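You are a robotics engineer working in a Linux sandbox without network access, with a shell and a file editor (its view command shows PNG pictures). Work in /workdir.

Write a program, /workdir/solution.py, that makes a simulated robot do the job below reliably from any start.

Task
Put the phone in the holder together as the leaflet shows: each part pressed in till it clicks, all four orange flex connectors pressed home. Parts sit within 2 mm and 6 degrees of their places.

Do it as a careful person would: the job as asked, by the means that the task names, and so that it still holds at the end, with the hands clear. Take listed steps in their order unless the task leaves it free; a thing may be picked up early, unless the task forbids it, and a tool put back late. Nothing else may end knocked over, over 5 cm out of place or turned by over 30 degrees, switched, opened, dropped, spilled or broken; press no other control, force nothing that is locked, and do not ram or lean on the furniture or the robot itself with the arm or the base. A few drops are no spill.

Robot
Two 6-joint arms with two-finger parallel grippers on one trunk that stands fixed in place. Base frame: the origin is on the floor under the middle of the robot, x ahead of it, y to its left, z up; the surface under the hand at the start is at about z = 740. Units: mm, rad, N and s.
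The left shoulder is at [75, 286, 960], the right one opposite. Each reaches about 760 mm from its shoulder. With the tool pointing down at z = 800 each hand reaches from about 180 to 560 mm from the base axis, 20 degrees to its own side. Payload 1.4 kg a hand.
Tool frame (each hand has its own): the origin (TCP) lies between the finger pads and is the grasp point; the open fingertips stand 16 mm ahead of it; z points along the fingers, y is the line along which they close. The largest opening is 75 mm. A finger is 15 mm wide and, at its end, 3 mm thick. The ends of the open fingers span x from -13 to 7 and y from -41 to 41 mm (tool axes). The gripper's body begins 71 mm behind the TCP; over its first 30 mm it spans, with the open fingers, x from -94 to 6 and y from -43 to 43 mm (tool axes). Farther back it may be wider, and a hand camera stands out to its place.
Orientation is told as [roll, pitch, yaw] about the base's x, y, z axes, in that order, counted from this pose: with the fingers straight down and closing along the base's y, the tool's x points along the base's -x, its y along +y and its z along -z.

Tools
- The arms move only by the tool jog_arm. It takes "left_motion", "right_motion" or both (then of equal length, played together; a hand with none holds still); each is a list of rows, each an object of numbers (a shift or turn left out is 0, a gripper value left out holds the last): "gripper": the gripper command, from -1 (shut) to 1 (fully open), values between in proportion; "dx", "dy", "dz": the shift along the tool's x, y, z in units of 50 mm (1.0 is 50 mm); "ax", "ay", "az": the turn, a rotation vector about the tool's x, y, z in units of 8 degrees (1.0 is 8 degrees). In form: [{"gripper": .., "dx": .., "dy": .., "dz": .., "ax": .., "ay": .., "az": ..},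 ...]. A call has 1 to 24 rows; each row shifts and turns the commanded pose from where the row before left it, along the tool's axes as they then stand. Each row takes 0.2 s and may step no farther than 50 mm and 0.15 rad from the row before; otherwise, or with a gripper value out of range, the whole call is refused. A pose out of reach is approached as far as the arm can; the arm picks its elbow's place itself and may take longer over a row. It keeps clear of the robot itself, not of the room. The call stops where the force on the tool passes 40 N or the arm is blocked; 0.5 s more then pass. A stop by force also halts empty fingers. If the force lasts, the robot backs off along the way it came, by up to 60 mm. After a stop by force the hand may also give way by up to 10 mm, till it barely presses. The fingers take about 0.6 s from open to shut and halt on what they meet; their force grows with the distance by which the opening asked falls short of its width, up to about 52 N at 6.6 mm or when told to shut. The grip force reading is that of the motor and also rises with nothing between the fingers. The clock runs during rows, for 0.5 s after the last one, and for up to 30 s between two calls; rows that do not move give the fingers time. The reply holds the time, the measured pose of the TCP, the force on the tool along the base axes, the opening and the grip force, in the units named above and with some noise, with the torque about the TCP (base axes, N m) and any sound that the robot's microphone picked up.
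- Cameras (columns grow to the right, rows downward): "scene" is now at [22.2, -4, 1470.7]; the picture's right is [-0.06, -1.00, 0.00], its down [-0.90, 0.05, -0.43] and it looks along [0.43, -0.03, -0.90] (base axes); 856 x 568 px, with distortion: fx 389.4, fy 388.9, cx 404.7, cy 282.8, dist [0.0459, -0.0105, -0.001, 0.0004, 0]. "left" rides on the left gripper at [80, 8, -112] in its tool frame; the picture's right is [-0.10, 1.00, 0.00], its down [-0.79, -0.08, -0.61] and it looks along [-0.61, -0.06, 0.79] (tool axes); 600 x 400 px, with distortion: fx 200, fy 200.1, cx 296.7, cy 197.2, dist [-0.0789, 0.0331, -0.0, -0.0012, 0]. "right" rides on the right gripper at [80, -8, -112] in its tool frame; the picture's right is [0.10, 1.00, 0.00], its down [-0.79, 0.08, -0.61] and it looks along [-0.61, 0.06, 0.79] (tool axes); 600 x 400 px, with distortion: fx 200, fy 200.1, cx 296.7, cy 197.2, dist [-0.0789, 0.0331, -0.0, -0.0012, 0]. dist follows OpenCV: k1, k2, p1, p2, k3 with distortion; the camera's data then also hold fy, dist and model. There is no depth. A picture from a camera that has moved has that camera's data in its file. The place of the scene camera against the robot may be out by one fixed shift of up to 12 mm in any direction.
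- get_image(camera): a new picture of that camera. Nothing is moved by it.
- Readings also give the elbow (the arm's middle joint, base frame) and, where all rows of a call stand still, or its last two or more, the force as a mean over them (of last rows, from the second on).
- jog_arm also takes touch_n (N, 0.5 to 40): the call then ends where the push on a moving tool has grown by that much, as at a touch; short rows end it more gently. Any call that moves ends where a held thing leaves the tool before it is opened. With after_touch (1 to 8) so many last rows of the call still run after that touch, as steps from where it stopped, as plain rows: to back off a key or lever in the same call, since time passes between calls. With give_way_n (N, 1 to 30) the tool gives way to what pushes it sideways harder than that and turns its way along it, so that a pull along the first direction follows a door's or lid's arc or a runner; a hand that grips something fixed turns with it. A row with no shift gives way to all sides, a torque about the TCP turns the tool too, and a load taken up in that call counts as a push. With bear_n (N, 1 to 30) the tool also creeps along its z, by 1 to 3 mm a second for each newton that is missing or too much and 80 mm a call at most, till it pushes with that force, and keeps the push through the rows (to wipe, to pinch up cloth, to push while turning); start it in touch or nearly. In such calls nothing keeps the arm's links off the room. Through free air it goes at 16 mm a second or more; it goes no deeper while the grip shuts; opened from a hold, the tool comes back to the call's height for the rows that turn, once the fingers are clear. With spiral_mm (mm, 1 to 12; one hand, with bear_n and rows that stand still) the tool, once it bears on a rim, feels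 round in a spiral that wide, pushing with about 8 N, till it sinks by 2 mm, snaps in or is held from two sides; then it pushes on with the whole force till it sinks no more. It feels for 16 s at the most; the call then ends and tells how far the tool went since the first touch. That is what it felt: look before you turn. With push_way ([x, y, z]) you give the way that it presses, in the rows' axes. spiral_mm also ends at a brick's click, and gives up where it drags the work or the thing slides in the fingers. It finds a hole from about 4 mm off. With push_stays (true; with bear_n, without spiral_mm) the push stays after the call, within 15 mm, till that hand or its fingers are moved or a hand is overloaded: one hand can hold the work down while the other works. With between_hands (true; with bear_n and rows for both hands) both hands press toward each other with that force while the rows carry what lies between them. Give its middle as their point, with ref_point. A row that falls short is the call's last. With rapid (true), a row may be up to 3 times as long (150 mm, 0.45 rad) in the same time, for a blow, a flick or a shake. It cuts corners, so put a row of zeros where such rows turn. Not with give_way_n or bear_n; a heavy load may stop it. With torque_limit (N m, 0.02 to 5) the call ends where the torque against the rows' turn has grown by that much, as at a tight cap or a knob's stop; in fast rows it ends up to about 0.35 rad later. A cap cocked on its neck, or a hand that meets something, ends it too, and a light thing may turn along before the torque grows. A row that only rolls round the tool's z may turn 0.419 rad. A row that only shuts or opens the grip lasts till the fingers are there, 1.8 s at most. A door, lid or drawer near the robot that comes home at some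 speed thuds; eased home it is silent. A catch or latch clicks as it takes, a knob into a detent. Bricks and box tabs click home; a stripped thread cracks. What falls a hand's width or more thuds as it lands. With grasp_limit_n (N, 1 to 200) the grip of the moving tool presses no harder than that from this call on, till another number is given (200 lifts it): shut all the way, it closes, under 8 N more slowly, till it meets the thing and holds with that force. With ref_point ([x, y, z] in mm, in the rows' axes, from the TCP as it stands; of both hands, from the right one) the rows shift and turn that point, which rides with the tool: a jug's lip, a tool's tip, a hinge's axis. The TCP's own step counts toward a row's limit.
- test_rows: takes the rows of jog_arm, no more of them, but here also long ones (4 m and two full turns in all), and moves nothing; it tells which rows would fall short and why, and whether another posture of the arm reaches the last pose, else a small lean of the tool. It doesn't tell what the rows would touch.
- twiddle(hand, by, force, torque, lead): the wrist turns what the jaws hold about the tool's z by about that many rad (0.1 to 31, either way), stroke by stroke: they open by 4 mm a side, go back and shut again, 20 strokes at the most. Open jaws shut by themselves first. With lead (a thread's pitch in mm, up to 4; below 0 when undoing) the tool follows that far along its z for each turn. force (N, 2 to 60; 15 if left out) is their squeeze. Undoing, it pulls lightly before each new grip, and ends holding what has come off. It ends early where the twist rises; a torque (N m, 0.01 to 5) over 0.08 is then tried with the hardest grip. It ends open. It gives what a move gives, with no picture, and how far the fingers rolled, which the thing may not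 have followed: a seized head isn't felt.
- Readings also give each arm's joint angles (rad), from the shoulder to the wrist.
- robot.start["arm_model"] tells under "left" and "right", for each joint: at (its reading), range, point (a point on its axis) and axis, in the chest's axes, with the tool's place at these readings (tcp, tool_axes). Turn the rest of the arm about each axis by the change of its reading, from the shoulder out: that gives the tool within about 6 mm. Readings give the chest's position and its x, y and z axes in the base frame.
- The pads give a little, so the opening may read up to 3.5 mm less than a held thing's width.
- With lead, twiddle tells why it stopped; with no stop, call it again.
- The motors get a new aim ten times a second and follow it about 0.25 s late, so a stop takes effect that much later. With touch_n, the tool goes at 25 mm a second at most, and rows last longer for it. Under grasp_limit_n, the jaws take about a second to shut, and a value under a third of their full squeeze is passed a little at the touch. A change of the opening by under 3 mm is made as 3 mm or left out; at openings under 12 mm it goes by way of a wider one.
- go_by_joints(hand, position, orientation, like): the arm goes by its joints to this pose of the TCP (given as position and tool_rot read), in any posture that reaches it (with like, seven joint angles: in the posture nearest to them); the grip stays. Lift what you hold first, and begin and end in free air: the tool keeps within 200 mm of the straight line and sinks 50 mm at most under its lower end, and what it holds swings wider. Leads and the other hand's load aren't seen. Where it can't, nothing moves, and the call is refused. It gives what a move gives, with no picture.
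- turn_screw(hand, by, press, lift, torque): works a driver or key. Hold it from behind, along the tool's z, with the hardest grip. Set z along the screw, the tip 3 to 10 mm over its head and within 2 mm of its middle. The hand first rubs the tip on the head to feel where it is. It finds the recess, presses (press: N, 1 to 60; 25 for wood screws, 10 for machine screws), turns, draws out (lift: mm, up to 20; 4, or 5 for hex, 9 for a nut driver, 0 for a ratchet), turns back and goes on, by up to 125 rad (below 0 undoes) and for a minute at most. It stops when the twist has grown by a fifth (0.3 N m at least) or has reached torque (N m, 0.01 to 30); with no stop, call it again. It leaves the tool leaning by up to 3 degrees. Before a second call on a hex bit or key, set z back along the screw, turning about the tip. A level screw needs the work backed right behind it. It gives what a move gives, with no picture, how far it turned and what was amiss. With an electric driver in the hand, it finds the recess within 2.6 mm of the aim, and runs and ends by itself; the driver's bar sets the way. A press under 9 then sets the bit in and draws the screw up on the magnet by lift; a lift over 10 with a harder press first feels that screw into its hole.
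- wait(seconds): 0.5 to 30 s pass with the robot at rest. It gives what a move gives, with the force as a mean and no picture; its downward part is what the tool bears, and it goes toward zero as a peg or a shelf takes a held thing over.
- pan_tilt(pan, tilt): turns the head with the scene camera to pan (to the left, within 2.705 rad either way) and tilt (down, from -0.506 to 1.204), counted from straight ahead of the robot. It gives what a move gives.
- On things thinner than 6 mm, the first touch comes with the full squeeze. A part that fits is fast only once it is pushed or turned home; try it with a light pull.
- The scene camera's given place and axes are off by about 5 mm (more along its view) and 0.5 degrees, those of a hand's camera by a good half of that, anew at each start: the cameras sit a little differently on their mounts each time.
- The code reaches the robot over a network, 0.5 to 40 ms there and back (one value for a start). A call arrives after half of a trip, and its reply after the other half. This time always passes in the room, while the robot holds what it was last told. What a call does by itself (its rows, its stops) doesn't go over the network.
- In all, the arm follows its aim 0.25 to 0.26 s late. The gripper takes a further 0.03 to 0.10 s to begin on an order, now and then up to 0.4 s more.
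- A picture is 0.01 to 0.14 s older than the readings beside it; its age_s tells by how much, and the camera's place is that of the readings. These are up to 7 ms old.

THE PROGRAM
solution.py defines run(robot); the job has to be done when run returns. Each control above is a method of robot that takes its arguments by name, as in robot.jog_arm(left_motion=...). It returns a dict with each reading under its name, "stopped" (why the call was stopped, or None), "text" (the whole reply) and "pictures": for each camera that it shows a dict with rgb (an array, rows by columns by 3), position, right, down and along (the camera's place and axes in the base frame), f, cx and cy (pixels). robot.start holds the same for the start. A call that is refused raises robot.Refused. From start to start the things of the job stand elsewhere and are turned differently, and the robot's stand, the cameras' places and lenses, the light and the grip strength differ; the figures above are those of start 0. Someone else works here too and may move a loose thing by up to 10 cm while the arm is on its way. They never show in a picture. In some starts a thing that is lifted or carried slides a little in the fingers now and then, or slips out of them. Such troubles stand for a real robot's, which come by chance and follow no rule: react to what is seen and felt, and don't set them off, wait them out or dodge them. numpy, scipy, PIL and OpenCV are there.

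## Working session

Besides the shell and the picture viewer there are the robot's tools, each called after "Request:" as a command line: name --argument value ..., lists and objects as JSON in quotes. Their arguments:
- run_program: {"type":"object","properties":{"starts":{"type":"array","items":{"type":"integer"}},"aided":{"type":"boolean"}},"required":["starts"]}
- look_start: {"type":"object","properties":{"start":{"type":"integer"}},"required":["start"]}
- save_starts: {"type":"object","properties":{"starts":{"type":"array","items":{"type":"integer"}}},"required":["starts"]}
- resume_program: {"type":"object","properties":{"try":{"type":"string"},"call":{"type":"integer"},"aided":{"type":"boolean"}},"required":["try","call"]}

Start 0 reads:
clock: 0.0
left_position: [265.3, 65.8, 992.6]
left_tool_rot: [-0.01, -0.002, -0.011]
left_force: [-0.4, 0.2, -0.2]
left_wrist_torque: [-0.01, -0.01, 0.02]
left_gripper_width: 75.1
left_gripper_force: 0.0
left_joint angles: [0.752, 0.265, 0.0, 1.475, 1.395, 1.564, 0.742]
left_elbow: [124.9, 238.9, 1214.9]
right_position: [345.2, -191.6, 966.1]
right_tool_rot: [0.01, -0.004, 0.009]
right_force: [-1.1, -0.4, -0.4]
right_wrist_torque: [0.05, -0.01, 0.0]
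right_gripper_width: 75.1
right_gripper_force: 0.1
right_joint angles: [0.316, 0.281, 0.0, 1.559, 1.297, 1.562, 0.305]
right_elbow: [148.9, -271.1, 1214.0]
chest position: [-0.0, 0.1, 960.0]
chest axes: [[1.0, -0.0002, 0.0], [0.0002, 1.0, 0.0], [0.0, 0.0, 1.0]]
head pan, tilt: [-0.058, 1.122]
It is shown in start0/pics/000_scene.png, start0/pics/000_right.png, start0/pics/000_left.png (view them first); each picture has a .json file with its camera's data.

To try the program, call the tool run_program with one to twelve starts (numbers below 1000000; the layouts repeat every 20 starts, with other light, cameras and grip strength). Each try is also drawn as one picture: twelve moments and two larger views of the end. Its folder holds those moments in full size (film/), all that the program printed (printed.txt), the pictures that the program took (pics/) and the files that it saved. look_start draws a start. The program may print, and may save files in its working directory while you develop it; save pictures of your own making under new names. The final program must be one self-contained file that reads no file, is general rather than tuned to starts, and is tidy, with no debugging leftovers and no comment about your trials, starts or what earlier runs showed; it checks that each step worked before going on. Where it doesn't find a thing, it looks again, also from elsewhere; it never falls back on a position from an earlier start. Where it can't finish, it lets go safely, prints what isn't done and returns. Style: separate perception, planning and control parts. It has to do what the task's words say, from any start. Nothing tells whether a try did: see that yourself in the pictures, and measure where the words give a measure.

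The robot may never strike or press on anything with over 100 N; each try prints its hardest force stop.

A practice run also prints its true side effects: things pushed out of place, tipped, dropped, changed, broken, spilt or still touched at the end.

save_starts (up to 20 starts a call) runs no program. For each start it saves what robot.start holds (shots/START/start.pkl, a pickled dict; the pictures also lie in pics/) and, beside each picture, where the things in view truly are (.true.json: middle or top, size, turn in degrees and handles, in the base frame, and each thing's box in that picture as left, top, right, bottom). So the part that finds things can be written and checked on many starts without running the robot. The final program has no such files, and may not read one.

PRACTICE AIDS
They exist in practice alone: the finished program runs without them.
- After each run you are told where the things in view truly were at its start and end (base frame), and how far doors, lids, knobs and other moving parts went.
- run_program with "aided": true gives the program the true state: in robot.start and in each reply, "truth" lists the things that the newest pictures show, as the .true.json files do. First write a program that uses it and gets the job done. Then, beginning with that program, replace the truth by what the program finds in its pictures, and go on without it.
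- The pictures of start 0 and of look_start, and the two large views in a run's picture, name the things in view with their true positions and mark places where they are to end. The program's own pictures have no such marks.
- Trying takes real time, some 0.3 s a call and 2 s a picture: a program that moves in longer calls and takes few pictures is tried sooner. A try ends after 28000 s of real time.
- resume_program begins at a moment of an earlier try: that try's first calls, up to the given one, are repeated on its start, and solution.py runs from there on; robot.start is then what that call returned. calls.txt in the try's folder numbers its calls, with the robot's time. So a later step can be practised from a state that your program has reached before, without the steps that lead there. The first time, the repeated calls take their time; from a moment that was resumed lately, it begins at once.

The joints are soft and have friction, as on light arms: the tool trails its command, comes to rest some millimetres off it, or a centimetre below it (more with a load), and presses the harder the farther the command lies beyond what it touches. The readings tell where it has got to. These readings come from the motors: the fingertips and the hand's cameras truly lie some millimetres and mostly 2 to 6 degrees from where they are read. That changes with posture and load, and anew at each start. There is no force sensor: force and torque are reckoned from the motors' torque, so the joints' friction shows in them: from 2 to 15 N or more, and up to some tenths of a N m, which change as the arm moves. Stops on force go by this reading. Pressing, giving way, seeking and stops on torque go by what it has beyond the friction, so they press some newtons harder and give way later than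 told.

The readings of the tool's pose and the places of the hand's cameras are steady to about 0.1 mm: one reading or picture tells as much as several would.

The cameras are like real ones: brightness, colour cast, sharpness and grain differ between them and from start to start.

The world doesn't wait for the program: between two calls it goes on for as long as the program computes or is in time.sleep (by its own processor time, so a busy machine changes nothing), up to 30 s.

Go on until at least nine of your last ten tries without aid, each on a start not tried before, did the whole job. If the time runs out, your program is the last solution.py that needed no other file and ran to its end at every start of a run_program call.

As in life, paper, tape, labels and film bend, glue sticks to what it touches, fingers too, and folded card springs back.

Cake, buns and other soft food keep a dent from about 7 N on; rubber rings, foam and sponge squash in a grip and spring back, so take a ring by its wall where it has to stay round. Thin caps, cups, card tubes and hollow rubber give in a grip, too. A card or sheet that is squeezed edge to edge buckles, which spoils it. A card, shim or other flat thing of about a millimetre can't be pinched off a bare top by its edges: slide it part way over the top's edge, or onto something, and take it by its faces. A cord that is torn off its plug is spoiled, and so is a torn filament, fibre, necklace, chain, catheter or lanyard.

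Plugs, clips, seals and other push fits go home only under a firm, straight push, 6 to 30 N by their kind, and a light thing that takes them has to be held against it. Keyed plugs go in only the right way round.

```bash
cd /workdir; ls -laR . | head -50; cat start0/pics/*.json; nproc; free -g; python3 -c "import cv2, scipy, numpy; print(cv2.__version__, scipy.__version__, numpy.__version__)"; pip list 2>/dev/null
```

```text
.:
total 16
drwxr-xr-x  4 agent agent 4096 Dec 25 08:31 .
drwxr-xr-x 22 root  root  4096 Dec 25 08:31 ..
drwxr-xr-x  2 agent agent 4096 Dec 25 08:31 pics
drwxr-xr-x  3 agent agent 4096 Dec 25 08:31 start0

./pics:
total 8
drwxr-xr-x 2 agent agent 4096 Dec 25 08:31 .
drwxr-xr-x 4 agent agent 4096 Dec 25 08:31 ..

./start0:
total 12
drwxr-xr-x 3 agent agent 4096 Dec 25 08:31 .
drwxr-xr-x 4 agent agent 4096 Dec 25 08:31 ..
drwxr-xr-x 2 agent agent 4096 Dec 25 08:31 pics

./start0/pics:
total 1320
drwxr-xr-x 2 agent agent   4096 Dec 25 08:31 .
drwxr-xr-x 3 agent agent   4096 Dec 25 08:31 ..
-rw-r--r-- 1 agent agent    274 Jan  1  1970 000_left.json
-rw-r--r-- 1 agent agent 277720 Jan  1  1970 000_left.png
-rw-r--r-- 1 agent agent    273 Jan  1  1970 000_right.json
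-rw-r--r-- 1 agent agent 379453 Jan  1  1970 000_right.png
-rw-r--r-- 1 agent agent    273 Jan  1  1970 000_scene.json
-rw-r--r-- 1 agent agent 670741 Jan  1  1970 000_scene.png
{"position": [185.3, 75.1, 1104.1], "right": [0.1074, 0.9942, -0.0091], "down": [0.7855, -0.0793, 0.6137], "along": [0.6094, -0.0731, -0.7895], "f": 200.0, "cx": 296.7, "cy": 197.2, "fy": 200.1, "dist": [-0.0789, 0.0331, -0.0, -0.0012, 0], "model": "radial", "age_s": 0.094}{"position": [265.2, -201.1, 1077.2], "right": [-0.1068, 0.9943, 0.0104], "down": [0.7839, 0.0778, 0.616], "along": [0.6117, 0.0739, -0.7876], "f": 200.0, "cx": 296.7, "cy": 197.2, "fy": 200.1, "dist": [-0.0789, 0.0331, -0.0, -0.0012, 0], "model": "radial", "age_s": 0.084}{"position": [22.2, -4.0, 1470.7], "right": [-0.0584, -0.9983, 0.0], "down": [-0.8997, 0.0527, -0.4334], "along": [0.4326, -0.0253, -0.9012], "f": 389.4, "cx": 404.7, "cy": 282.8, "fy": 388.9, "dist": [0.0459, -0.0105, -0.001, 0.0004, 0], "model": "radial", "age_s": 0.097}2
               total        used        free      shared  buff/cache   available
Mem:               3           0           3           0           0           3
Swap:              0           0           0
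4.12.0 1.16.1 2.3.5
```

View /workdir/start0/pics/000_scene.png

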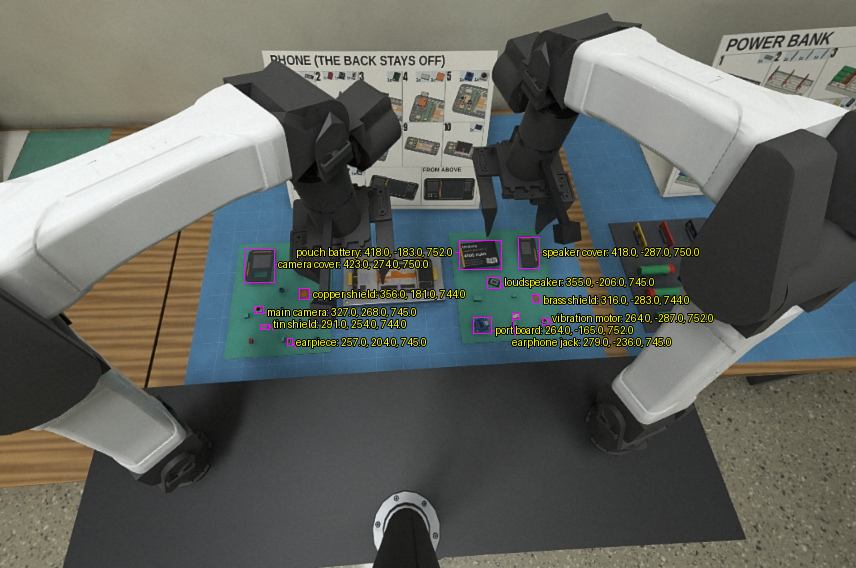

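View /workdir/start0/pics/000_right.png

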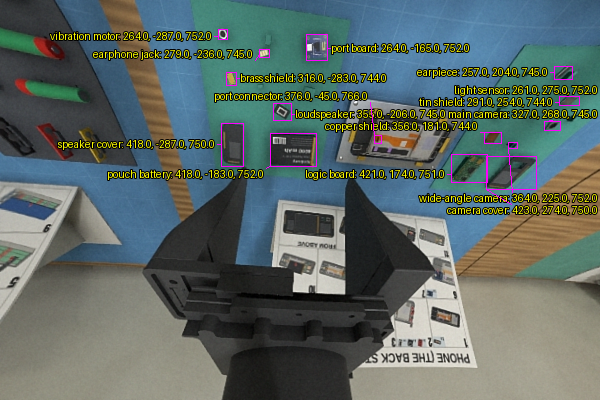

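View /workdir/start0/pics/000_left.png

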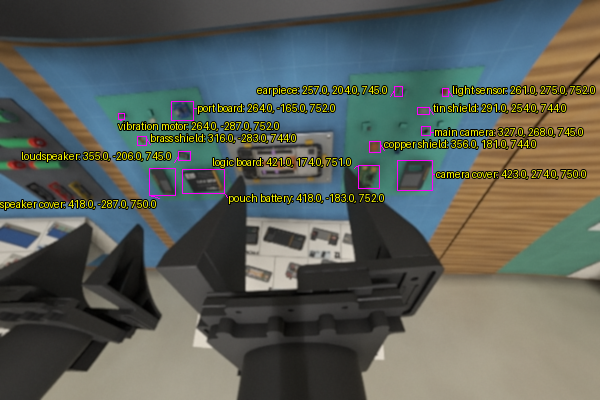

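Request:
save_starts --starts '[0,1,2,3,4,5,6,7,8,9,10,11,12,13,14,15,16,17,18,19]'

```text
shots/0: start.pkl, pics/000_scene.true.json, pics/000_right.true.json, pics/000_left.true.json
shots/1: start.pkl, pics/000_scene.true.json, pics/000_right.true.json, pics/000_left.true.json
shots/2: start.pkl, pics/000_scene.true.json, pics/000_right.true.json, pics/000_left.true.json
shots/3: start.pkl, pics/000_scene.true.json, pics/000_right.true.json, pics/000_left.true.json
shots/4: start.pkl, pics/000_scene.true.json, pics/000_right.true.json, pics/000_left.true.json
shots/5: start.pkl, pics/000_scene.true.json, pics/000_right.true.json, pics/000_left.true.json
shots/6: start.pkl, pics/000_scene.true.json, pics/000_right.true.json, pics/000_left.true.json
shots/7: start.pkl, pics/000_scene.true.json, pics/000_right.true.json, pics/000_left.true.json
shots/8: start.pkl, pics/000_scene.true.json, pics/000_right.true.json, pics/000_left.true.json
shots/9: start.pkl, pics/000_scene.true.json, pics/000_right.true.json, pics/000_left.true.json
shots/10: start.pkl, pics/000_scene.true.json, pics/000_right.true.json, pics/000_left.true.json
shots/11: start.pkl, pics/000_scene.true.json, pics/000_right.true.json, pics/000_left.true.json
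shots/12: start.pkl, pics/000_scene.true.json, pics/000_right.true.json, pics/000_left.true.json
shots/13: start.pkl, pics/000_scene.true.json, pics/000_right.true.json, pics/000_left.true.json
shots/14: start.pkl, pics/000_scene.true.json, pics/000_right.true.json, pics/000_left.true.json
shots/15: start.pkl, pics/000_scene.true.json, pics/000_right.true.json, pics/000_left.true.json
shots/16: start.pkl, pics/000_scene.true.json, pics/000_right.true.json, pics/000_left.true.json
shots/17: start.pkl, pics/000_scene.true.json, pics/000_right.true.json, pics/000_left.true.json
shots/18: start.pkl, pics/000_scene.true.json, pics/000_right.true.json, pics/000_left.true.json
shots/19: start.pkl, pics/000_scene.true.json, pics/000_right.true.json, pics/000_left.true.json
```

Request:
look_start --start 1

```text
clock: 0.0
left_position: [234.2, 489.6, 1021.6]
left_tool_rot: [0.009, 0.0, 0.007]
left_force: [-0.5, -0.5, -0.4]
left_wrist_torque: [0.02, 0.01, -0.02]
left_gripper_width: 74.9
left_gripper_force: 0.0
left_joint angles: [-0.712, 0.07, 0.0, 1.588, 1.478, 1.578, -0.703]
left_elbow: [89.1, 325.2, 1223.0]
right_position: [281.6, -430.8, 965.4]
right_tool_rot: [-0.004, 0.012, -0.008]
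right_force: [0.6, -0.2, -0.4]
right_wrist_torque: [-0.01, 0.06, 0.0]
right_gripper_width: 74.9
right_gripper_force: 0.0
right_joint angles: [-0.454, 0.103, 0.0, 1.778, 1.271, 1.58, -0.445]
right_elbow: [102.0, -320.9, 1222.8]
chest position: [0.0, 0.0, 960.1]
chest axes: [[1.0, -0.0002, 0.0], [0.0002, 1.0, 0.0], [0.0, 0.0, 1.0]]
head pan, tilt: [0.126, 1.091]
pictures: runs/002_start1/pics/000_scene.png, runs/002_start1/pics/000_right.png, runs/002_start1/pics/000_left.png
```

View /workdir/runs/002_start1/pics/000_scene.png

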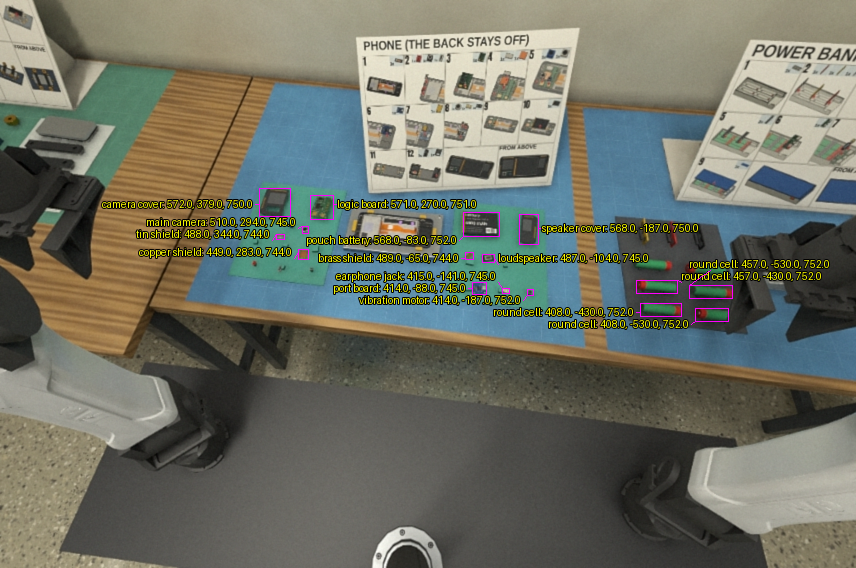

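```bash
cd /workdir; ls shots/0 shots/0/pics; cat shots/1/pics/000_scene.true.json; echo; python3 -c "
import pickle
s=pickle.load(open('shots/0/start.pkl','rb'))
for k,v in s.items():
    if k=='pictures':
        for c,p in v.items(): print(c,{a:(b if a!='rgb' else b.shape) for a,b in p.items()})
    else: print(k,v)
"
```

```text
shots/0:
pics
start.pkl

shots/0/pics:
000_left.json
000_left.png
000_left.true.json
000_right.json
000_right.png
000_right.true.json
000_scene.json
000_scene.png
000_scene.true.json
{"time_s": 0.0, "things": [{"name": "logic board", "centre": [571.0, 270.0, 751.0], "size": [37.0, 58.0, 2.0], "yaw": -94.0, "tilt": 0, "foot_top_z": [750.0, 752.0], "box": [310, 195, 333, 219]}, {"name": "copper shield", "centre": [449.0, 283.0, 744.0], "size": [18.0, 20.0, 2.0], "yaw": -90.0, "tilt": 0, "foot_top_z": [743.0, 745.0], "box": [298, 249, 308, 259]}, {"name": "tin shield", "centre": [488.0, 344.0, 744.0], "size": [16.0, 10.0, 2.0], "yaw": -77.0, "tilt": 0, "foot_top_z": [743.0, 745.0], "box": [276, 234, 284, 239]}, {"name": "main camera", "centre": [510.0, 294.0, 745.0], "size": [12.0, 12.0, 4.0], "yaw": -62.0, "tilt": 0, "foot_top_z": [743.0, 747.0], "box": [302, 226, 308, 233]}, {"name": "port board", "centre": [414.0, -88.0, 745.0], "size": [27.0, 26.0, 4.0], "yaw": -80.0, "tilt": 0, "foot_top_z": [743.0, 747.0], "box": [472, 282, 486, 294]}, {"name": "brass shield", "centre": [489.0, -65.0, 744.0], "size": [9.0, 15.0, 2.0], "yaw": -125.0, "tilt": 0, "foot_top_z": [743.0, 745.0], "box": [465, 252, 473, 259]}, {"name": "vibration motor", "centre": [414.0, -187.0, 752.0], "size": [10.0, 10.0, 3.0], "yaw": -90.0, "tilt": 0, "foot_top_z": [750.0, 753.0], "box": [527, 289, 533, 295]}, {"name": "loudspeaker", "centre": [487.0, -104.0, 745.0], "size":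 [23.0, 15.0, 4.0], "yaw": -77.0, "tilt": 0, "foot_top_z": [743.0, 747.0], "box": [482, 254, 494, 262]}, {"name": "earphone jack", "centre": [415.0, -141.0, 745.0], "size": [12.0, 6.0, 4.0], "yaw": -104.0, "tilt": 0, "foot_top_z": [743.0, 747.0], "box": [502, 288, 509, 293]}, {"name": "pouch battery", "centre": [568.0, -83.0, 752.0], "size": [76.0, 58.0, 5.0], "yaw": -87.0, "tilt": 0, "foot_top_z": [750.0, 755.0], "box": [463, 212, 499, 236]}, {"name": "camera cover", "centre": [572.0, 379.0, 750.0], "size": [52.0, 74.0, 2.0], "yaw": -89.0, "tilt": 0, "foot_top_z": [749.0, 751.0], "box": [259, 188, 290, 216]}, {"name": "speaker cover", "centre": [568.0, -187.0, 750.0], "size": [34.0, 74.0, 2.0], "yaw": -94.0, "tilt": 0, "foot_top_z": [749.0, 751.0], "box": [519, 214, 538, 244]}, {"name": "round cell", "centre": [408.0, -430.0, 752.0], "size": [65.0, 18.0, 18.0], "yaw": -90.0, "tilt": 3, "foot_top_z": [743.0, 762.0], "box": [640, 303, 681, 316]}, {"name": "round cell", "centre": [408.0, -530.0, 752.0], "size": [65.0, 18.0, 18.0], "yaw": 90.0, "tilt": 3, "foot_top_z": [743.0, 762.0], "box": [695, 308, 728, 321]}, {"name": "round cell", "centre": [457.0, -430.0, 752.0], "size": [65.0, 18.0, 18.0], "yaw": 90.0, "tilt": 3, "foot_top_z": [743.0, 762.0], "box": [636, 280, 677, 293]}, {"name": "round cell", "centre": [457.0, -530.0, 752.0], "size": [65.0, 18.0, 18.0], "yaw": -90.0, "tilt": 3, "foot_top_z": [743.0, 762.0], "box": [689, 285, 732, 298]}]}
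stopped None
text clock: 0.0
left_position: [265.3, 65.8, 992.6]
left_tool_rot: [-0.01, -0.002, -0.011]
left_force: [-0.4, 0.2, -0.2]
left_wrist_torque: [-0.01, -0.01, 0.02]
left_gripper_width: 75.1
left_gripper_force: 0.0
left_joint angles: [0.752, 0.265, 0.0, 1.475, 1.395, 1.564, 0.742]
left_elbow: [124.9, 238.9, 1214.9]
right_position: [345.2, -191.6, 966.1]
right_tool_rot: [0.01, -0.004, 0.009]
right_force: [-1.1, -0.4, -0.4]
right_wrist_torque: [0.05, -0.01, 0.0]
right_gripper_width: 75.1
right_gripper_force: 0.1
right_joint angles: [0.316, 0.281, 0.0, 1.559, 1.297, 1.562, 0.305]
right_elbow: [148.9, -271.1, 1214.0]
chest position: [-0.0, 0.1, 960.0]
chest axes: [[1.0, -0.0002, 0.0], [0.0002, 1.0, 0.0], [0.0, 0.0, 1.0]]
head pan, tilt: [-0.058, 1.122]
clock 0.0
left_position [265.3, 65.8, 992.6]
left_tool_rot [-0.01, -0.002, -0.011]
left_force [-0.4, 0.2, -0.2]
left_wrist_torque [-0.01, -0.01, 0.02]
left_gripper_width 75.1
left_gripper_force 0.0
left_joint angles [0.752, 0.265, 0.0, 1.475, 1.395, 1.564, 0.742]
left_elbow [124.9, 238.9, 1214.9]
right_position [345.2, -191.6, 966.1]
right_tool_rot [0.01, -0.004, 0.009]
right_force [-1.1, -0.4, -0.4]
right_wrist_torque [0.05, -0.01, 0.0]
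right_gripper_width 75.1
right_gripper_force 0.1
right_joint angles [0.316, 0.281, 0.0, 1.559, 1.297, 1.562, 0.305]
right_elbow [148.9, -271.1, 1214.0]
chest position [-0.0, 0.1, 960.0]
chest axes [[1.0, -0.0002, 0.0], [0.0002, 1.0, 0.0], [0.0, 0.0, 1.0]]
head pan, tilt [-0.058, 1.122]
scene {'position': array([  22.2,   -4. , 1470.7]), 'right': array([-0.0584, -0.9983,  0.    ]), 'down': array([-0.8997,  0.0527, -0.4334]), 'along': array([ 0.4326, -0.0253, -0.9012]), 'f': 389.4, 'cx': 404.7, 'cy': 282.8, 'fy': 388.9, 'dist': array([ 0.0459, -0.0105, -0.001 ,  0.0004,  0.    ]), 'model': 'radial', 'age_s': 0.097, 'rgb': (568, 856, 3)}
right {'position': array([ 265.2, -201.1, 1077.2]), 'right': array([-0.1068,  0.9943,  0.0104]), 'down': array([0.7839, 0.0778, 0.616 ]), 'along': array([ 0.6117,  0.0739, -0.7876]), 'f': 200.0, 'cx': 296.7, 'cy': 197.2, 'fy': 200.1, 'dist': array([-0.0789,  0.0331, -0.    , -0.0012,  0.    ]), 'model': 'radial', 'age_s': 0.084, 'rgb': (400, 600, 3)}
left {'position': array([ 185.3,   75.1, 1104.1]), 'right': array([ 0.1074,  0.9942, -0.0091]), 'down': array([ 0.7855, -0.0793,  0.6137]), 'along': array([ 0.6094, -0.0731, -0.7895]), 'f': 200.0, 'cx': 296.7, 'cy': 197.2, 'fy': 200.1, 'dist': array([-0.0789,  0.0331, -0.    , -0.0012,  0.    ]), 'model': 'radial', 'age_s': 0.094, 'rgb': (400, 600, 3)}
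arm_model {'left': {'at': [0.75224, 0.26459, 0.0, 1.47445, 1.39504, 1.56416, 0.74246], 'range': [[-2.58309, 3.01942], [-1.53589, 2.05949], [0.0, 0.0], [0.03491, 3.05433], [-1.53589, 1.53589], [0.03491, 3.10669], [-2.05949, 2.05949]], 'point': [[60.0, 300.0, -40.9], [74.6, 286.3, 0.0], [74.6, 286.3, 0.0], [125.0, 239.1, 254.8], [308.7, 67.2, 272.9], [337.9, 39.9, 199.2], [309.1, 66.5, 163.7]], 'axis': [[0.0, 0.0, -1.0], [0.6833, 0.7301, 0.0], [0.0, 0.0, 0.0], [0.6833, 0.7301, 0.0], [0.6833, 0.7301, 0.0], [0.7301, -0.6833, 0.0075], [-0.0009, 0.01, 1.0]], 'slides': [False, False, False, False, False, False, False], 'tcp': [265.3, 65.6, 32.6], 'tool_axes': [[-1.0, 0.0099, -0.001], [0.0099, 0.9999, -0.01], [0.0009, -0.01, -1.0]]}, 'right': {'at': [0.31538, 0.281, 0.0, 1.55806, 1.29591, 1.56224, 0.30613], 'range': [[-2.58309, 3.01942], [-1.53589, 2.05949], [0.0, 0.0], [0.03491, 3.05433], [-1.53589, 1.53589], [0.03491, 3.10669], [-2.05949, 2.05949]], 'point': [[60.0, -300.0, -40.9], [79.0, -293.8, 0.0], [79.0, -293.8, 0.0], [148.6, -271.1, 253.6], [388.3, -192.9, 246.6], [426.3, -180.5, 172.8], [388.9, -192.4, 137.3]], 'axis': [[0.0, 0.0, 1.0], [-0.3102, 0.9507, 0.0], [0.0, 0.0, 0.0], [-0.3102, 0.9507, 0.0], [-0.3102, 0.9507, 0.0], [-0.9507, -0.3102, -0.0065], [0.0036, 0.0102, -0.9999]], 'slides': [False, False, False, False, False, False, False], 'tcp': [345.4, -191.4, 6.1], 'tool_axes': [[-1.0, -0.0092, -0.0037], [-0.0093, 0.9999, 0.0102], [0.0036, 0.0102, -0.9999]]}}
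```

```bash
cd /workdir; cat > /tmp/a.py <<'E'
import json,glob,pickle
import numpy as np, cv2
allp={}
for s in range(20):
    d={}
    for c in ['scene','left','right']:
        for t in json.load(open(f'shots/{s}/pics/000_{c}.true.json'))['things']:
            d[t['name']]=t
    allp[s]=d
names=sorted({n for d in allp.values() for n in d})
for n in names:
    print('==',n)
    for s in range(20):
        if n in allp[s]:
            t=allp[s][n]; print('  ',s,{k:v for k,v in t.items() if k not in('name','box')})
E
python3 /tmp/a.py > /tmp/a.txt; grep -c . /tmp/a.txt; grep == /tmp/a.txt | tr '\n' ' '; python3 - <<'E'
import cv2, numpy as np
ims=[cv2.imread(f'/workdir/shots/{s}/pics/000_scene.png') for s in range(20)]
for k in range(2):
    rows=[np.hstack([cv2.resize(ims[k*9+r*3+c],(642,426),interpolation=cv2.INTER_AREA) for c in range(3)]) for r in range(3)]
    cv2.imwrite(f'/tmp/m{k}.png',np.vstack(rows))
E
```

```text
328
== brass shield == camera cover == copper shield == display connector == earphone jack == earpiece == light sensor == logic board == loudspeaker == main camera == phone frame == phone leaflet == port board == port connector == pouch battery == round cell == selfie camera == speaker cover == tin shield == vibration motor == wide-angle camera 
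```

View /tmp/m0.png

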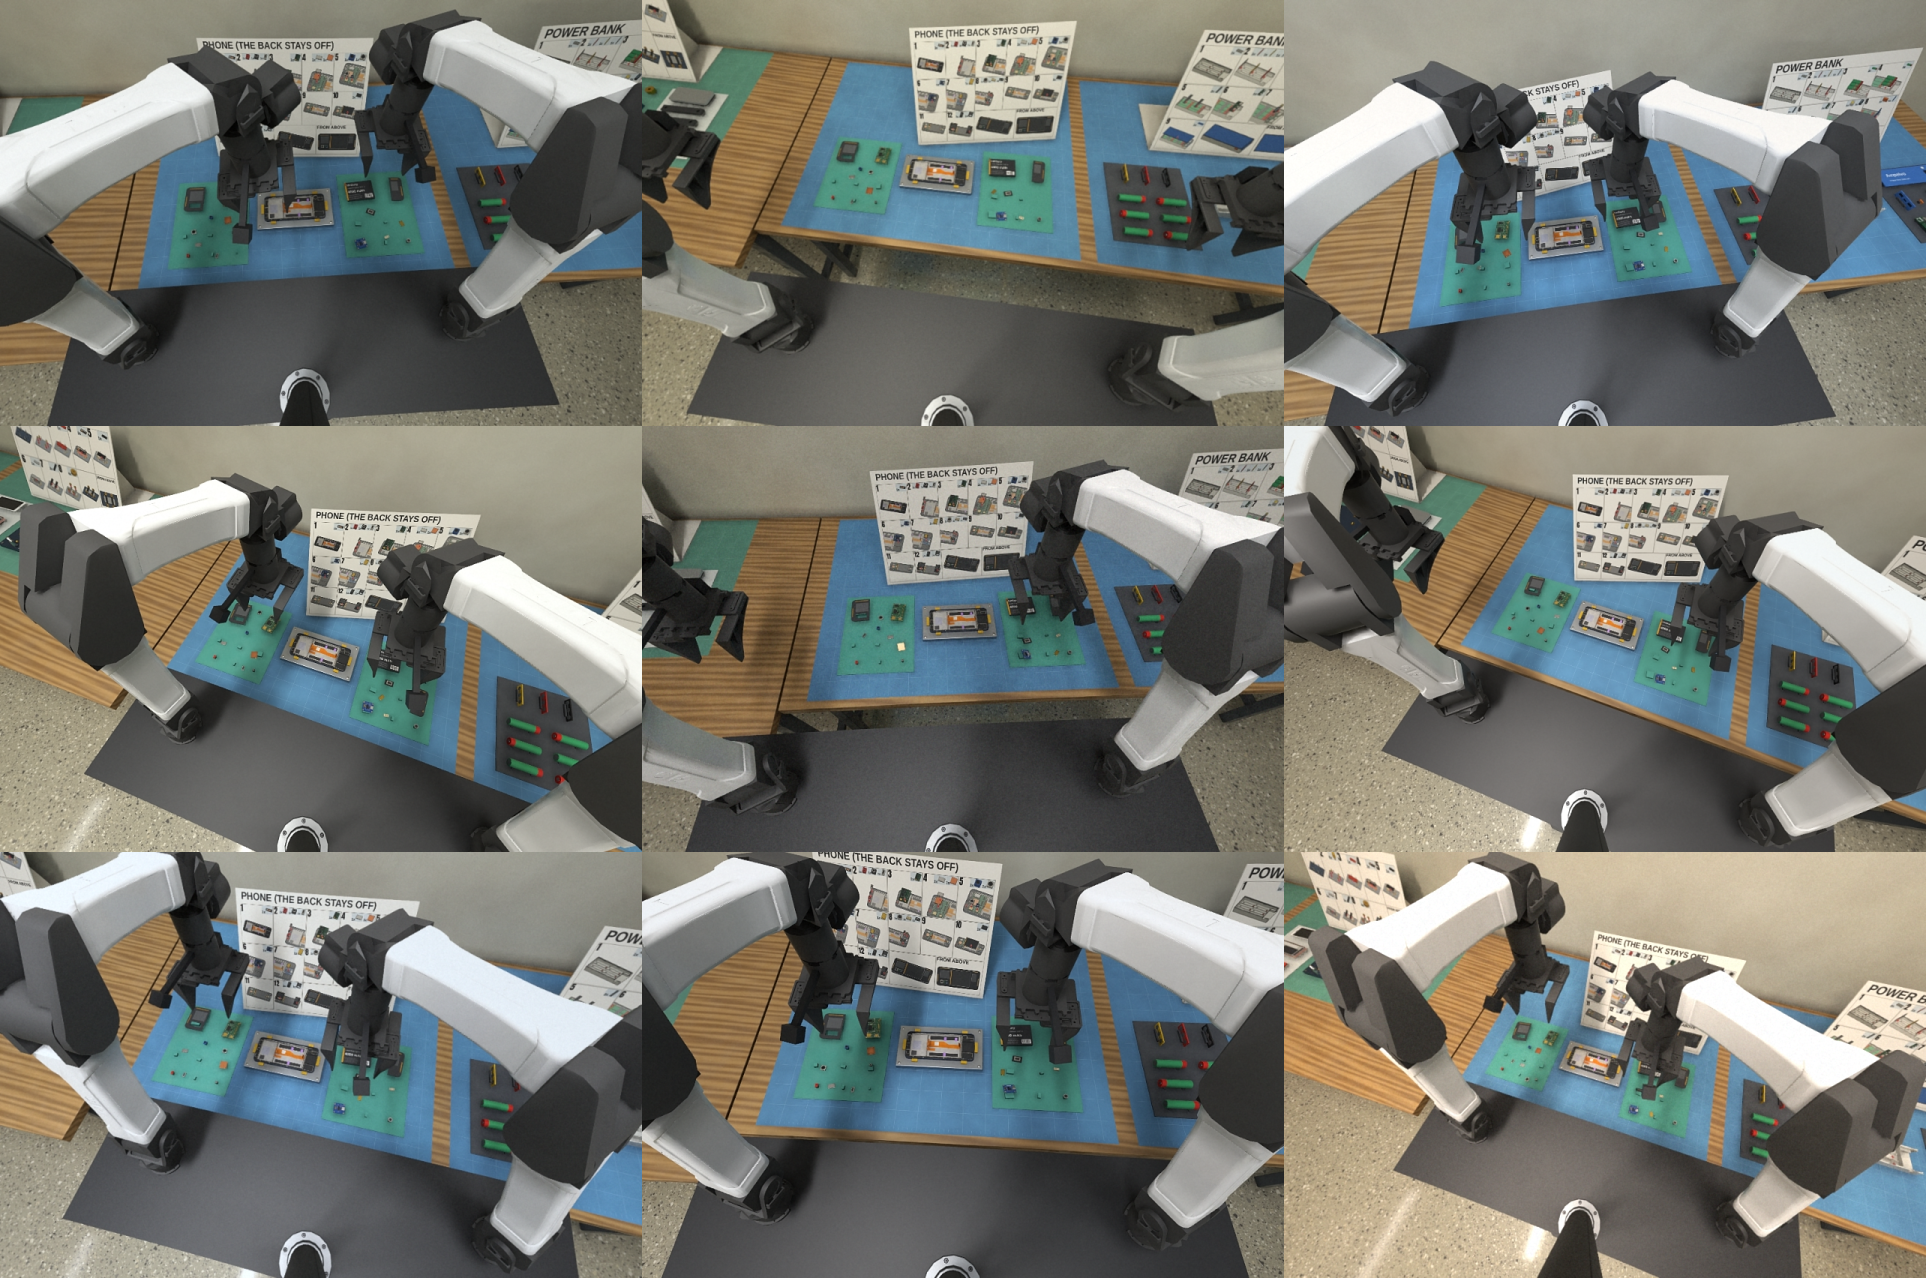

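```bash
cd /workdir; sed -e "s/'centre'/c/; s/'size'/s/; s/'foot_top_z'/z/; s/\.0//g; s/'//g; s/, tilt: 0//" /tmp/a.txt | awk '/==/{n=$0; print; next} {print}' | grep -v "^$" | awk '/== round cell/{skip=1;next} /==/{skip=0} !skip' | awk '/==/{c=0} {c++; if(c<=9) print}'
```

```text
== brass shield
   0 {c: [316, -283, 744], s: [9, 15, 2], yaw: -73, z: [743, 745]}
   1 {c: [489, -65, 744], s: [9, 15, 2], yaw: -125, z: [743, 745]}
   2 {c: [303, -275, 744], s: [9, 15, 2], yaw: -105, z: [743, 745]}
   3 {c: [310, -93, 744], s: [9, 15, 2], yaw: -119, z: [743, 745]}
   4 {c: [368, -306, 744], s: [9, 15, 2], yaw: -129, z: [743, 745]}
   5 {c: [372, -174, 744], s: [9, 15, 2], yaw: -81, z: [743, 745]}
   6 {c: [306, -59, 744], s: [9, 15, 2], yaw: -95, z: [743, 745]}
   7 {c: [370, -100, 744], s: [9, 15, 2], yaw: -94, z: [743, 745]}
== camera cover
   0 {c: [423, 274, 750], s: [52, 74, 2], yaw: -91, z: [749, 751]}
   1 {c: [572, 379, 750], s: [52, 74, 2], yaw: -89, z: [749, 751]}
   2 {c: [414, 278, 750], s: [52, 74, 2], yaw: -86, z: [749, 751]}
   3 {c: [420, 375, 750], s: [52, 74, 2], yaw: -84, z: [749, 751]}
   4 {c: [528, 230, 750], s: [52, 74, 2], yaw: -87, z: [749, 751]}
   5 {c: [483, 371, 750], s: [52, 74, 2], yaw: -83, tilt: 2, z: [748, 752]}
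   6 {c: [434, 425, 750], s: [52, 74, 2], yaw: -90, z: [749, 751]}
   7 {c: [473, 323, 750], s: [52, 74, 2], yaw: -91, z: [749, 751]}
== copper shield
   0 {c: [356, 181, 744], s: [18, 20, 2], yaw: -82, z: [743, 745]}
   1 {c: [449, 283, 744], s: [18, 20, 2], yaw: -90, z: [743, 745]}
   2 {c: [351, 162, 744], s: [18, 20, 2], yaw: -63, z: [743, 745]}
   3 {c: [308, 277, 744], s: [18, 20, 2], yaw: -71, z: [743, 745]}
   4 {c: [403, 110, 749], s: [18, 20, 2], yaw: -82, tilt: 30, z: [743, 755]}
   5 {c: [339, 285, 744], s: [18, 20, 2], yaw: -101, z: [743, 745]}
   6 {c: [312, 304, 751], s: [18, 20, 2], yaw: -83, z: [750, 752]}
   7 {c: [411, 218, 744], s: [18, 20, 2], yaw: -77, z: [743, 745]}
== display connector
   4 {c: [480, -22, 765], handles: [[480, -24, 767]], moves: turns, axis: [1, 0, 0], pivot: [480, -19, 760], now: 120, shut_open: [0, 125]}
   5 {c: [430, 128, 765], handles: [[430, 126, 767]], moves: turns, axis: [1, 0, 0], pivot: [430, 131, 760], now: 120, shut_open: [0, 125]}
   7 {c: [430, 78, 765], handles: [[430, 76, 767]], moves: turns, axis: [1, 0, 0], pivot: [430, 81, 760], now: 120, shut_open: [0, 125]}
   9 {c: [380, -22, 765], handles: [[380, -24, 767]], moves: turns, axis: [1, 0, 0], pivot: [380, -19, 760], now: 120, shut_open: [0, 125]}
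   10 {c: [481, 28, 765], handles: [[481, 26, 767]], moves: turns, axis: [1, 0, 0], pivot: [481, 31, 760], now: 120, shut_open: [0, 125]}
   19 {c: [481, 28, 765], handles: [[481, 26, 767]], moves: turns, axis: [1, 0, 0], pivot: [481, 31, 760], now: 120, shut_open: [0, 125]}
== earphone jack
   0 {c: [279, -236, 745], s: [12, 6, 4], yaw: -69, z: [743, 747]}
   1 {c: [415, -141, 745], s: [12, 6, 4], yaw: -104, z: [743, 747]}
   2 {c: [351, -271, 745], s: [12, 6, 4], yaw: -86, z: [743, 747]}
   3 {c: [267, -114, 745], s: [12, 6, 4], yaw: -79, z: [743, 747]}
   4 {c: [420, -321, 745], s: [12, 6, 4], yaw: -67, z: [743, 747]}
   5 {c: [358, -123, 745], s: [12, 6, 4], yaw: -81, z: [743, 747]}
   6 {c: [346, -134, 745], s: [12, 6, 4], yaw: -82, z: [743, 747]}
   7 {c: [384, -225, 745], s: [12, 6, 4], yaw: -94, z: [743, 747]}
== earpiece
   0 {c: [257, 204, 745], s: [6, 13, 3], yaw: -101, z: [743, 746]}
   2 {c: [318, 277, 745], s: [6, 13, 3], yaw: -111, z: [743, 746]}
   3 {c: [259, 287, 745], s: [6, 13, 3], yaw: -76, z: [743, 746]}
   4 {c: [446, 214, 745], s: [6, 13, 3], yaw: -120, z: [743, 746]}
   5 {c: [350, 382, 745], s: [6, 13, 3], yaw: -110, z: [743, 746]}
   6 {c: [264, 396, 745], s: [6, 13, 3], yaw: -96, z: [743, 746]}
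   7 {c: [307, 243, 745], s: [6, 13, 3], yaw: -98, z: [743, 746]}
   8 {c: [300, 358, 745], s: [6, 13, 3], yaw: -103, z: [743, 746]}
== light sensor
   0 {c: [261, 275, 752], s: [6, 9, 3], yaw: -85, z: [750, 753]}
   2 {c: [261, 275, 752], s: [6, 9, 3], yaw: -85, z: [750, 753]}
   3 {c: [261, 375, 752], s: [6, 9, 3], yaw: -85, z: [750, 753]}
   5 {c: [311, 375, 752], s: [6, 9, 3], yaw: -85, z: [750, 753]}
   6 {c: [261, 425, 752], s: [6, 9, 3], yaw: -85, z: [750, 753]}
   7 {c: [311, 325, 752], s: [6, 9, 3], yaw: -85, z: [750, 753]}
   8 {c: [261, 375, 752], s: [6, 9, 3], yaw: -85, z: [750, 753]}
   9 {c: [261, 225, 752], s: [6, 9, 3], yaw: -85, z: [750, 753]}
== logic board
   0 {c: [421, 174, 751], s: [37, 58, 2], yaw: -96, z: [750, 752]}
   1 {c: [571, 270, 751], s: [37, 58, 2], yaw: -94, z: [750, 752]}
   2 {c: [421, 174, 751], s: [37, 58, 2], yaw: -96, z: [750, 752]}
   3 {c: [417, 270, 751], s: [37, 58, 2], yaw: -99, z: [750, 752]}
   4 {c: [515, 121, 751], s: [37, 58, 2], yaw: -98, z: [750, 752]}
   5 {c: [466, 265, 751], s: [37, 58, 2], yaw: -95, z: [750, 752]}
   6 {c: [421, 320, 751], s: [37, 58, 2], yaw: -94, z: [750, 752]}
   7 {c: [472, 220, 751], s: [37, 58, 2], yaw: -85, z: [750, 752]}
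== loudspeaker
   0 {c: [355, -206, 745], s: [23, 15, 4], yaw: -116, z: [743, 747]}
   1 {c: [487, -104, 745], s: [23, 15, 4], yaw: -77, z: [743, 747]}
   2 {c: [355, -215, 745], s: [23, 15, 4], yaw: -102, z: [743, 747]}
   3 {c: [356, -104, 745], s: [23, 15, 4], yaw: -92, z: [743, 747]}
   4 {c: [407, -234, 745], s: [23, 15, 4], yaw: -80, z: [743, 747]}
   5 {c: [406, -87, 745], s: [23, 15, 4], yaw: -106, z: [743, 747]}
   6 {c: [360, -50, 745], s: [23, 15, 4], yaw: -104, z: [743, 747]}
   7 {c: [406, -135, 745], s: [23, 15, 4], yaw: -99, z: [743, 747]}
== main camera
   0 {c: [327, 268, 745], s: [12, 12, 4], yaw: -74, z: [743, 747]}
   1 {c: [510, 294, 745], s: [12, 12, 4], yaw: -62, z: [743, 747]}
   2 {c: [350, 272, 745], s: [12, 12, 4], yaw: -61, z: [743, 747]}
   3 {c: [447, 322, 745], s: [12, 12, 4], yaw: -83, z: [743, 747]}
   4 {c: [502, 171, 745], s: [12, 12, 4], yaw: -65, z: [743, 747]}
   5 {c: [397, 356, 745], s: [12, 12, 4], yaw: -78, z: [743, 747]}
   6 {c: [355, 318, 745], s: [12, 12, 4], yaw: -89, z: [743, 747]}
   7 {c: [359, 322, 745], s: [12, 12, 4], yaw: -97, z: [743, 747]}
== phone frame
   2 {c: [376, 0, 757], s: [164, 74, 6], yaw: -90, z: [754, 760]}
   4 {c: [476, -50, 757], s: [164, 74, 6], yaw: -90, z: [754, 760]}
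   5 {c: [426, 100, 757], s: [164, 74, 6], yaw: -90, z: [754, 760]}
   8 {c: [376, 100, 757], s: [164, 74, 6], yaw: -90, z: [754, 760]}
   10 {c: [476, 0, 757], s: [164, 74, 6], yaw: -90, z: [754, 760]}
   11 {c: [476, 100, 757], s: [164, 74, 6], yaw: -90, z: [754, 760]}
   13 {c: [476, 50, 757], s: [164, 74, 6], yaw: -90, z: [754, 760]}
   14 {c: [426, 100, 757], s: [164, 74, 6], yaw: -90, z: [754, 760]}
== phone leaflet
   4 {c: [728, -48, 873], s: [420, 193, 265], yaw: -88, z: [740, 1005]}
   16 {c: [691, -97, 873], s: [420, 193, 265], yaw: -88, z: [740, 1005]}
   17 {c: [683, 168, 873], s: [420, 193, 265], yaw: -104, z: [740, 1005]}
== port board
   0 {c: [264, -165, 752], s: [27, 26, 4], yaw: -79, z: [750, 754]}
   1 {c: [414, -88, 745], s: [27, 26, 4], yaw: -80, z: [743, 747]}
   2 {c: [266, -189, 745], s: [27, 26, 4], yaw: -86, z: [743, 747]}
   3 {c: [270, -64, 752], s: [27, 26, 4], yaw: -84, z: [750, 754]}
   4 {c: [364, -223, 752], s: [27, 26, 4], yaw: -80, tilt: 31, z: [743, 761]}
   5 {c: [313, -93, 745], s: [27, 26, 4], yaw: -82, z: [743, 747]}
   6 {c: [264, -13, 752], s: [27, 26, 4], yaw: -85, z: [750, 754]}
   7 {c: [327, -113, 750], s: [27, 26, 4], yaw: -84, tilt: 25, z: [743, 757]}
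== port connector
   0 {c: [376, -45, 766], handles: [[376, -44, 767]], moves: turns, axis: [-1, 0, 0], pivot: [376, -49, 760], now: 120, shut_open: [0, 125]}
== pouch battery
   0 {c: [418, -183, 752], s: [76, 58, 5], yaw: -87, z: [750, 755]}
   1 {c: [568, -83, 752], s: [76, 58, 5], yaw: -87, z: [750, 755]}
   2 {c: [413, -186, 752], s: [76, 58, 5], yaw: -87, z: [750, 755]}
   3 {c: [418, -83, 752], s: [76, 58, 5], yaw: -87, z: [750, 755]}
   4 {c: [518, -233, 752], s: [76, 58, 5], yaw: -87, z: [750, 755]}
   5 {c: [469, -89, 752], s: [76, 58, 5], yaw: -92, z: [750, 755]}
   6 {c: [418, -33, 752], s: [76, 58, 5], yaw: -87, z: [750, 755]}
   7 {c: [468, -133, 752], s: [76, 58, 5], yaw: -87, z: [750, 755]}
== selfie camera
   3 {c: [261, 255, 752], s: [6, 6, 3], yaw: -82, z: [750, 753]}
   6 {c: [261, 305, 752], s: [6, 6, 3], yaw: -82, z: [750, 753]}
   12 {c: [261, 255, 752], s: [6, 6, 3], yaw: -82, z: [750, 753]}
   14 {c: [311, 255, 752], s: [6, 6, 3], yaw: -82, z: [750, 753]}
== speaker cover
   0 {c: [418, -287, 750], s: [34, 74, 2], yaw: -94, z: [749, 751]}
   1 {c: [568, -187, 750], s: [34, 74, 2], yaw: -94, z: [749, 751]}
   2 {c: [422, -283, 750], s: [34, 74, 2], yaw: -92, tilt: 2, z: [749, 752]}
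   3 {c: [332, -188, 744], s: [34, 74, 2], yaw: -95, z: [743, 745]}
   4 {c: [518, -337, 750], s: [34, 74, 2], yaw: -94, z: [749, 751]}
   5 {c: [468, -187, 750], s: [34, 74, 2], yaw: -94, z: [749, 751]}
   6 {c: [418, -137, 750], s: [34, 74, 2], yaw: -94, z: [749, 751]}
   7 {c: [468, -237, 750], s: [34, 74, 2], yaw: -94, z: [749, 751]}
== tin shield
   0 {c: [291, 254, 744], s: [16, 10, 2], yaw: -88, z: [743, 745]}
   1 {c: [488, 344, 744], s: [16, 10, 2], yaw: -77, z: [743, 745]}
   2 {c: [317, 233, 749], s: [16, 10, 2], yaw: -117, tilt: 38, z: [743, 756]}
   3 {c: [311, 376, 744], s: [16, 10, 2], yaw: -83, z: [743, 745]}
   4 {c: [438, 141, 744], s: [16, 10, 2], yaw: -84, z: [743, 745]}
   5 {c: [403, 258, 744], s: [16, 10, 2], yaw: -82, z: [743, 745]}
   6 {c: [331, 423, 744], s: [16, 10, 2], yaw: -83, z: [743, 745]}
   7 {c: [314, 294, 744], s: [16, 10, 2], yaw: -75, z: [743, 745]}
== vibration motor
   0 {c: [264, -287, 752], s: [10, 10, 3], yaw: -90, z: [750, 753]}
   1 {c: [414, -187, 752], s: [10, 10, 3], yaw: -90, z: [750, 753]}
   2 {c: [264, -287, 752], s: [10, 10, 3], yaw: -90, z: [750, 753]}
   3 {c: [264, -187, 752], s: [10, 10, 3], yaw: -90, z: [750, 753]}
   4 {c: [364, -337, 752], s: [10, 10, 3], yaw: -90, z: [750, 753]}
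   5 {c: [314, -187, 752], s: [10, 10, 3], yaw: -90, z: [750, 753]}
   6 {c: [264, -137, 752], s: [10, 10, 3], yaw: -90, z: [750, 753]}
   7 {c: [314, -237, 752], s: [10, 10, 3], yaw: -90, z: [750, 753]}
== wide-angle camera
   0 {c: [364, 225, 752], s: [8, 8, 4], yaw: -95, z: [750, 754]}
   2 {c: [364, 225, 752], s: [8, 8, 4], yaw: -95, z: [750, 754]}
   3 {c: [364, 325, 752], s: [8, 8, 4], yaw: -95, z: [750, 754]}
   6 {c: [364, 375, 752], s: [8, 8, 4], yaw: -95, z: [750, 754]}
   7 {c: [414, 275, 752], s: [8, 8, 4], yaw: -95, z: [750, 754]}
   8 {c: [364, 325, 752], s: [8, 8, 4], yaw: -95, z: [750, 754]}
   9 {c: [364, 175, 752], s: [8, 8, 4], yaw: -95, z: [750, 754]}
   12 {c: [364, 325, 752], s: [8, 8, 4], yaw: -95, z: [750, 754]}
```

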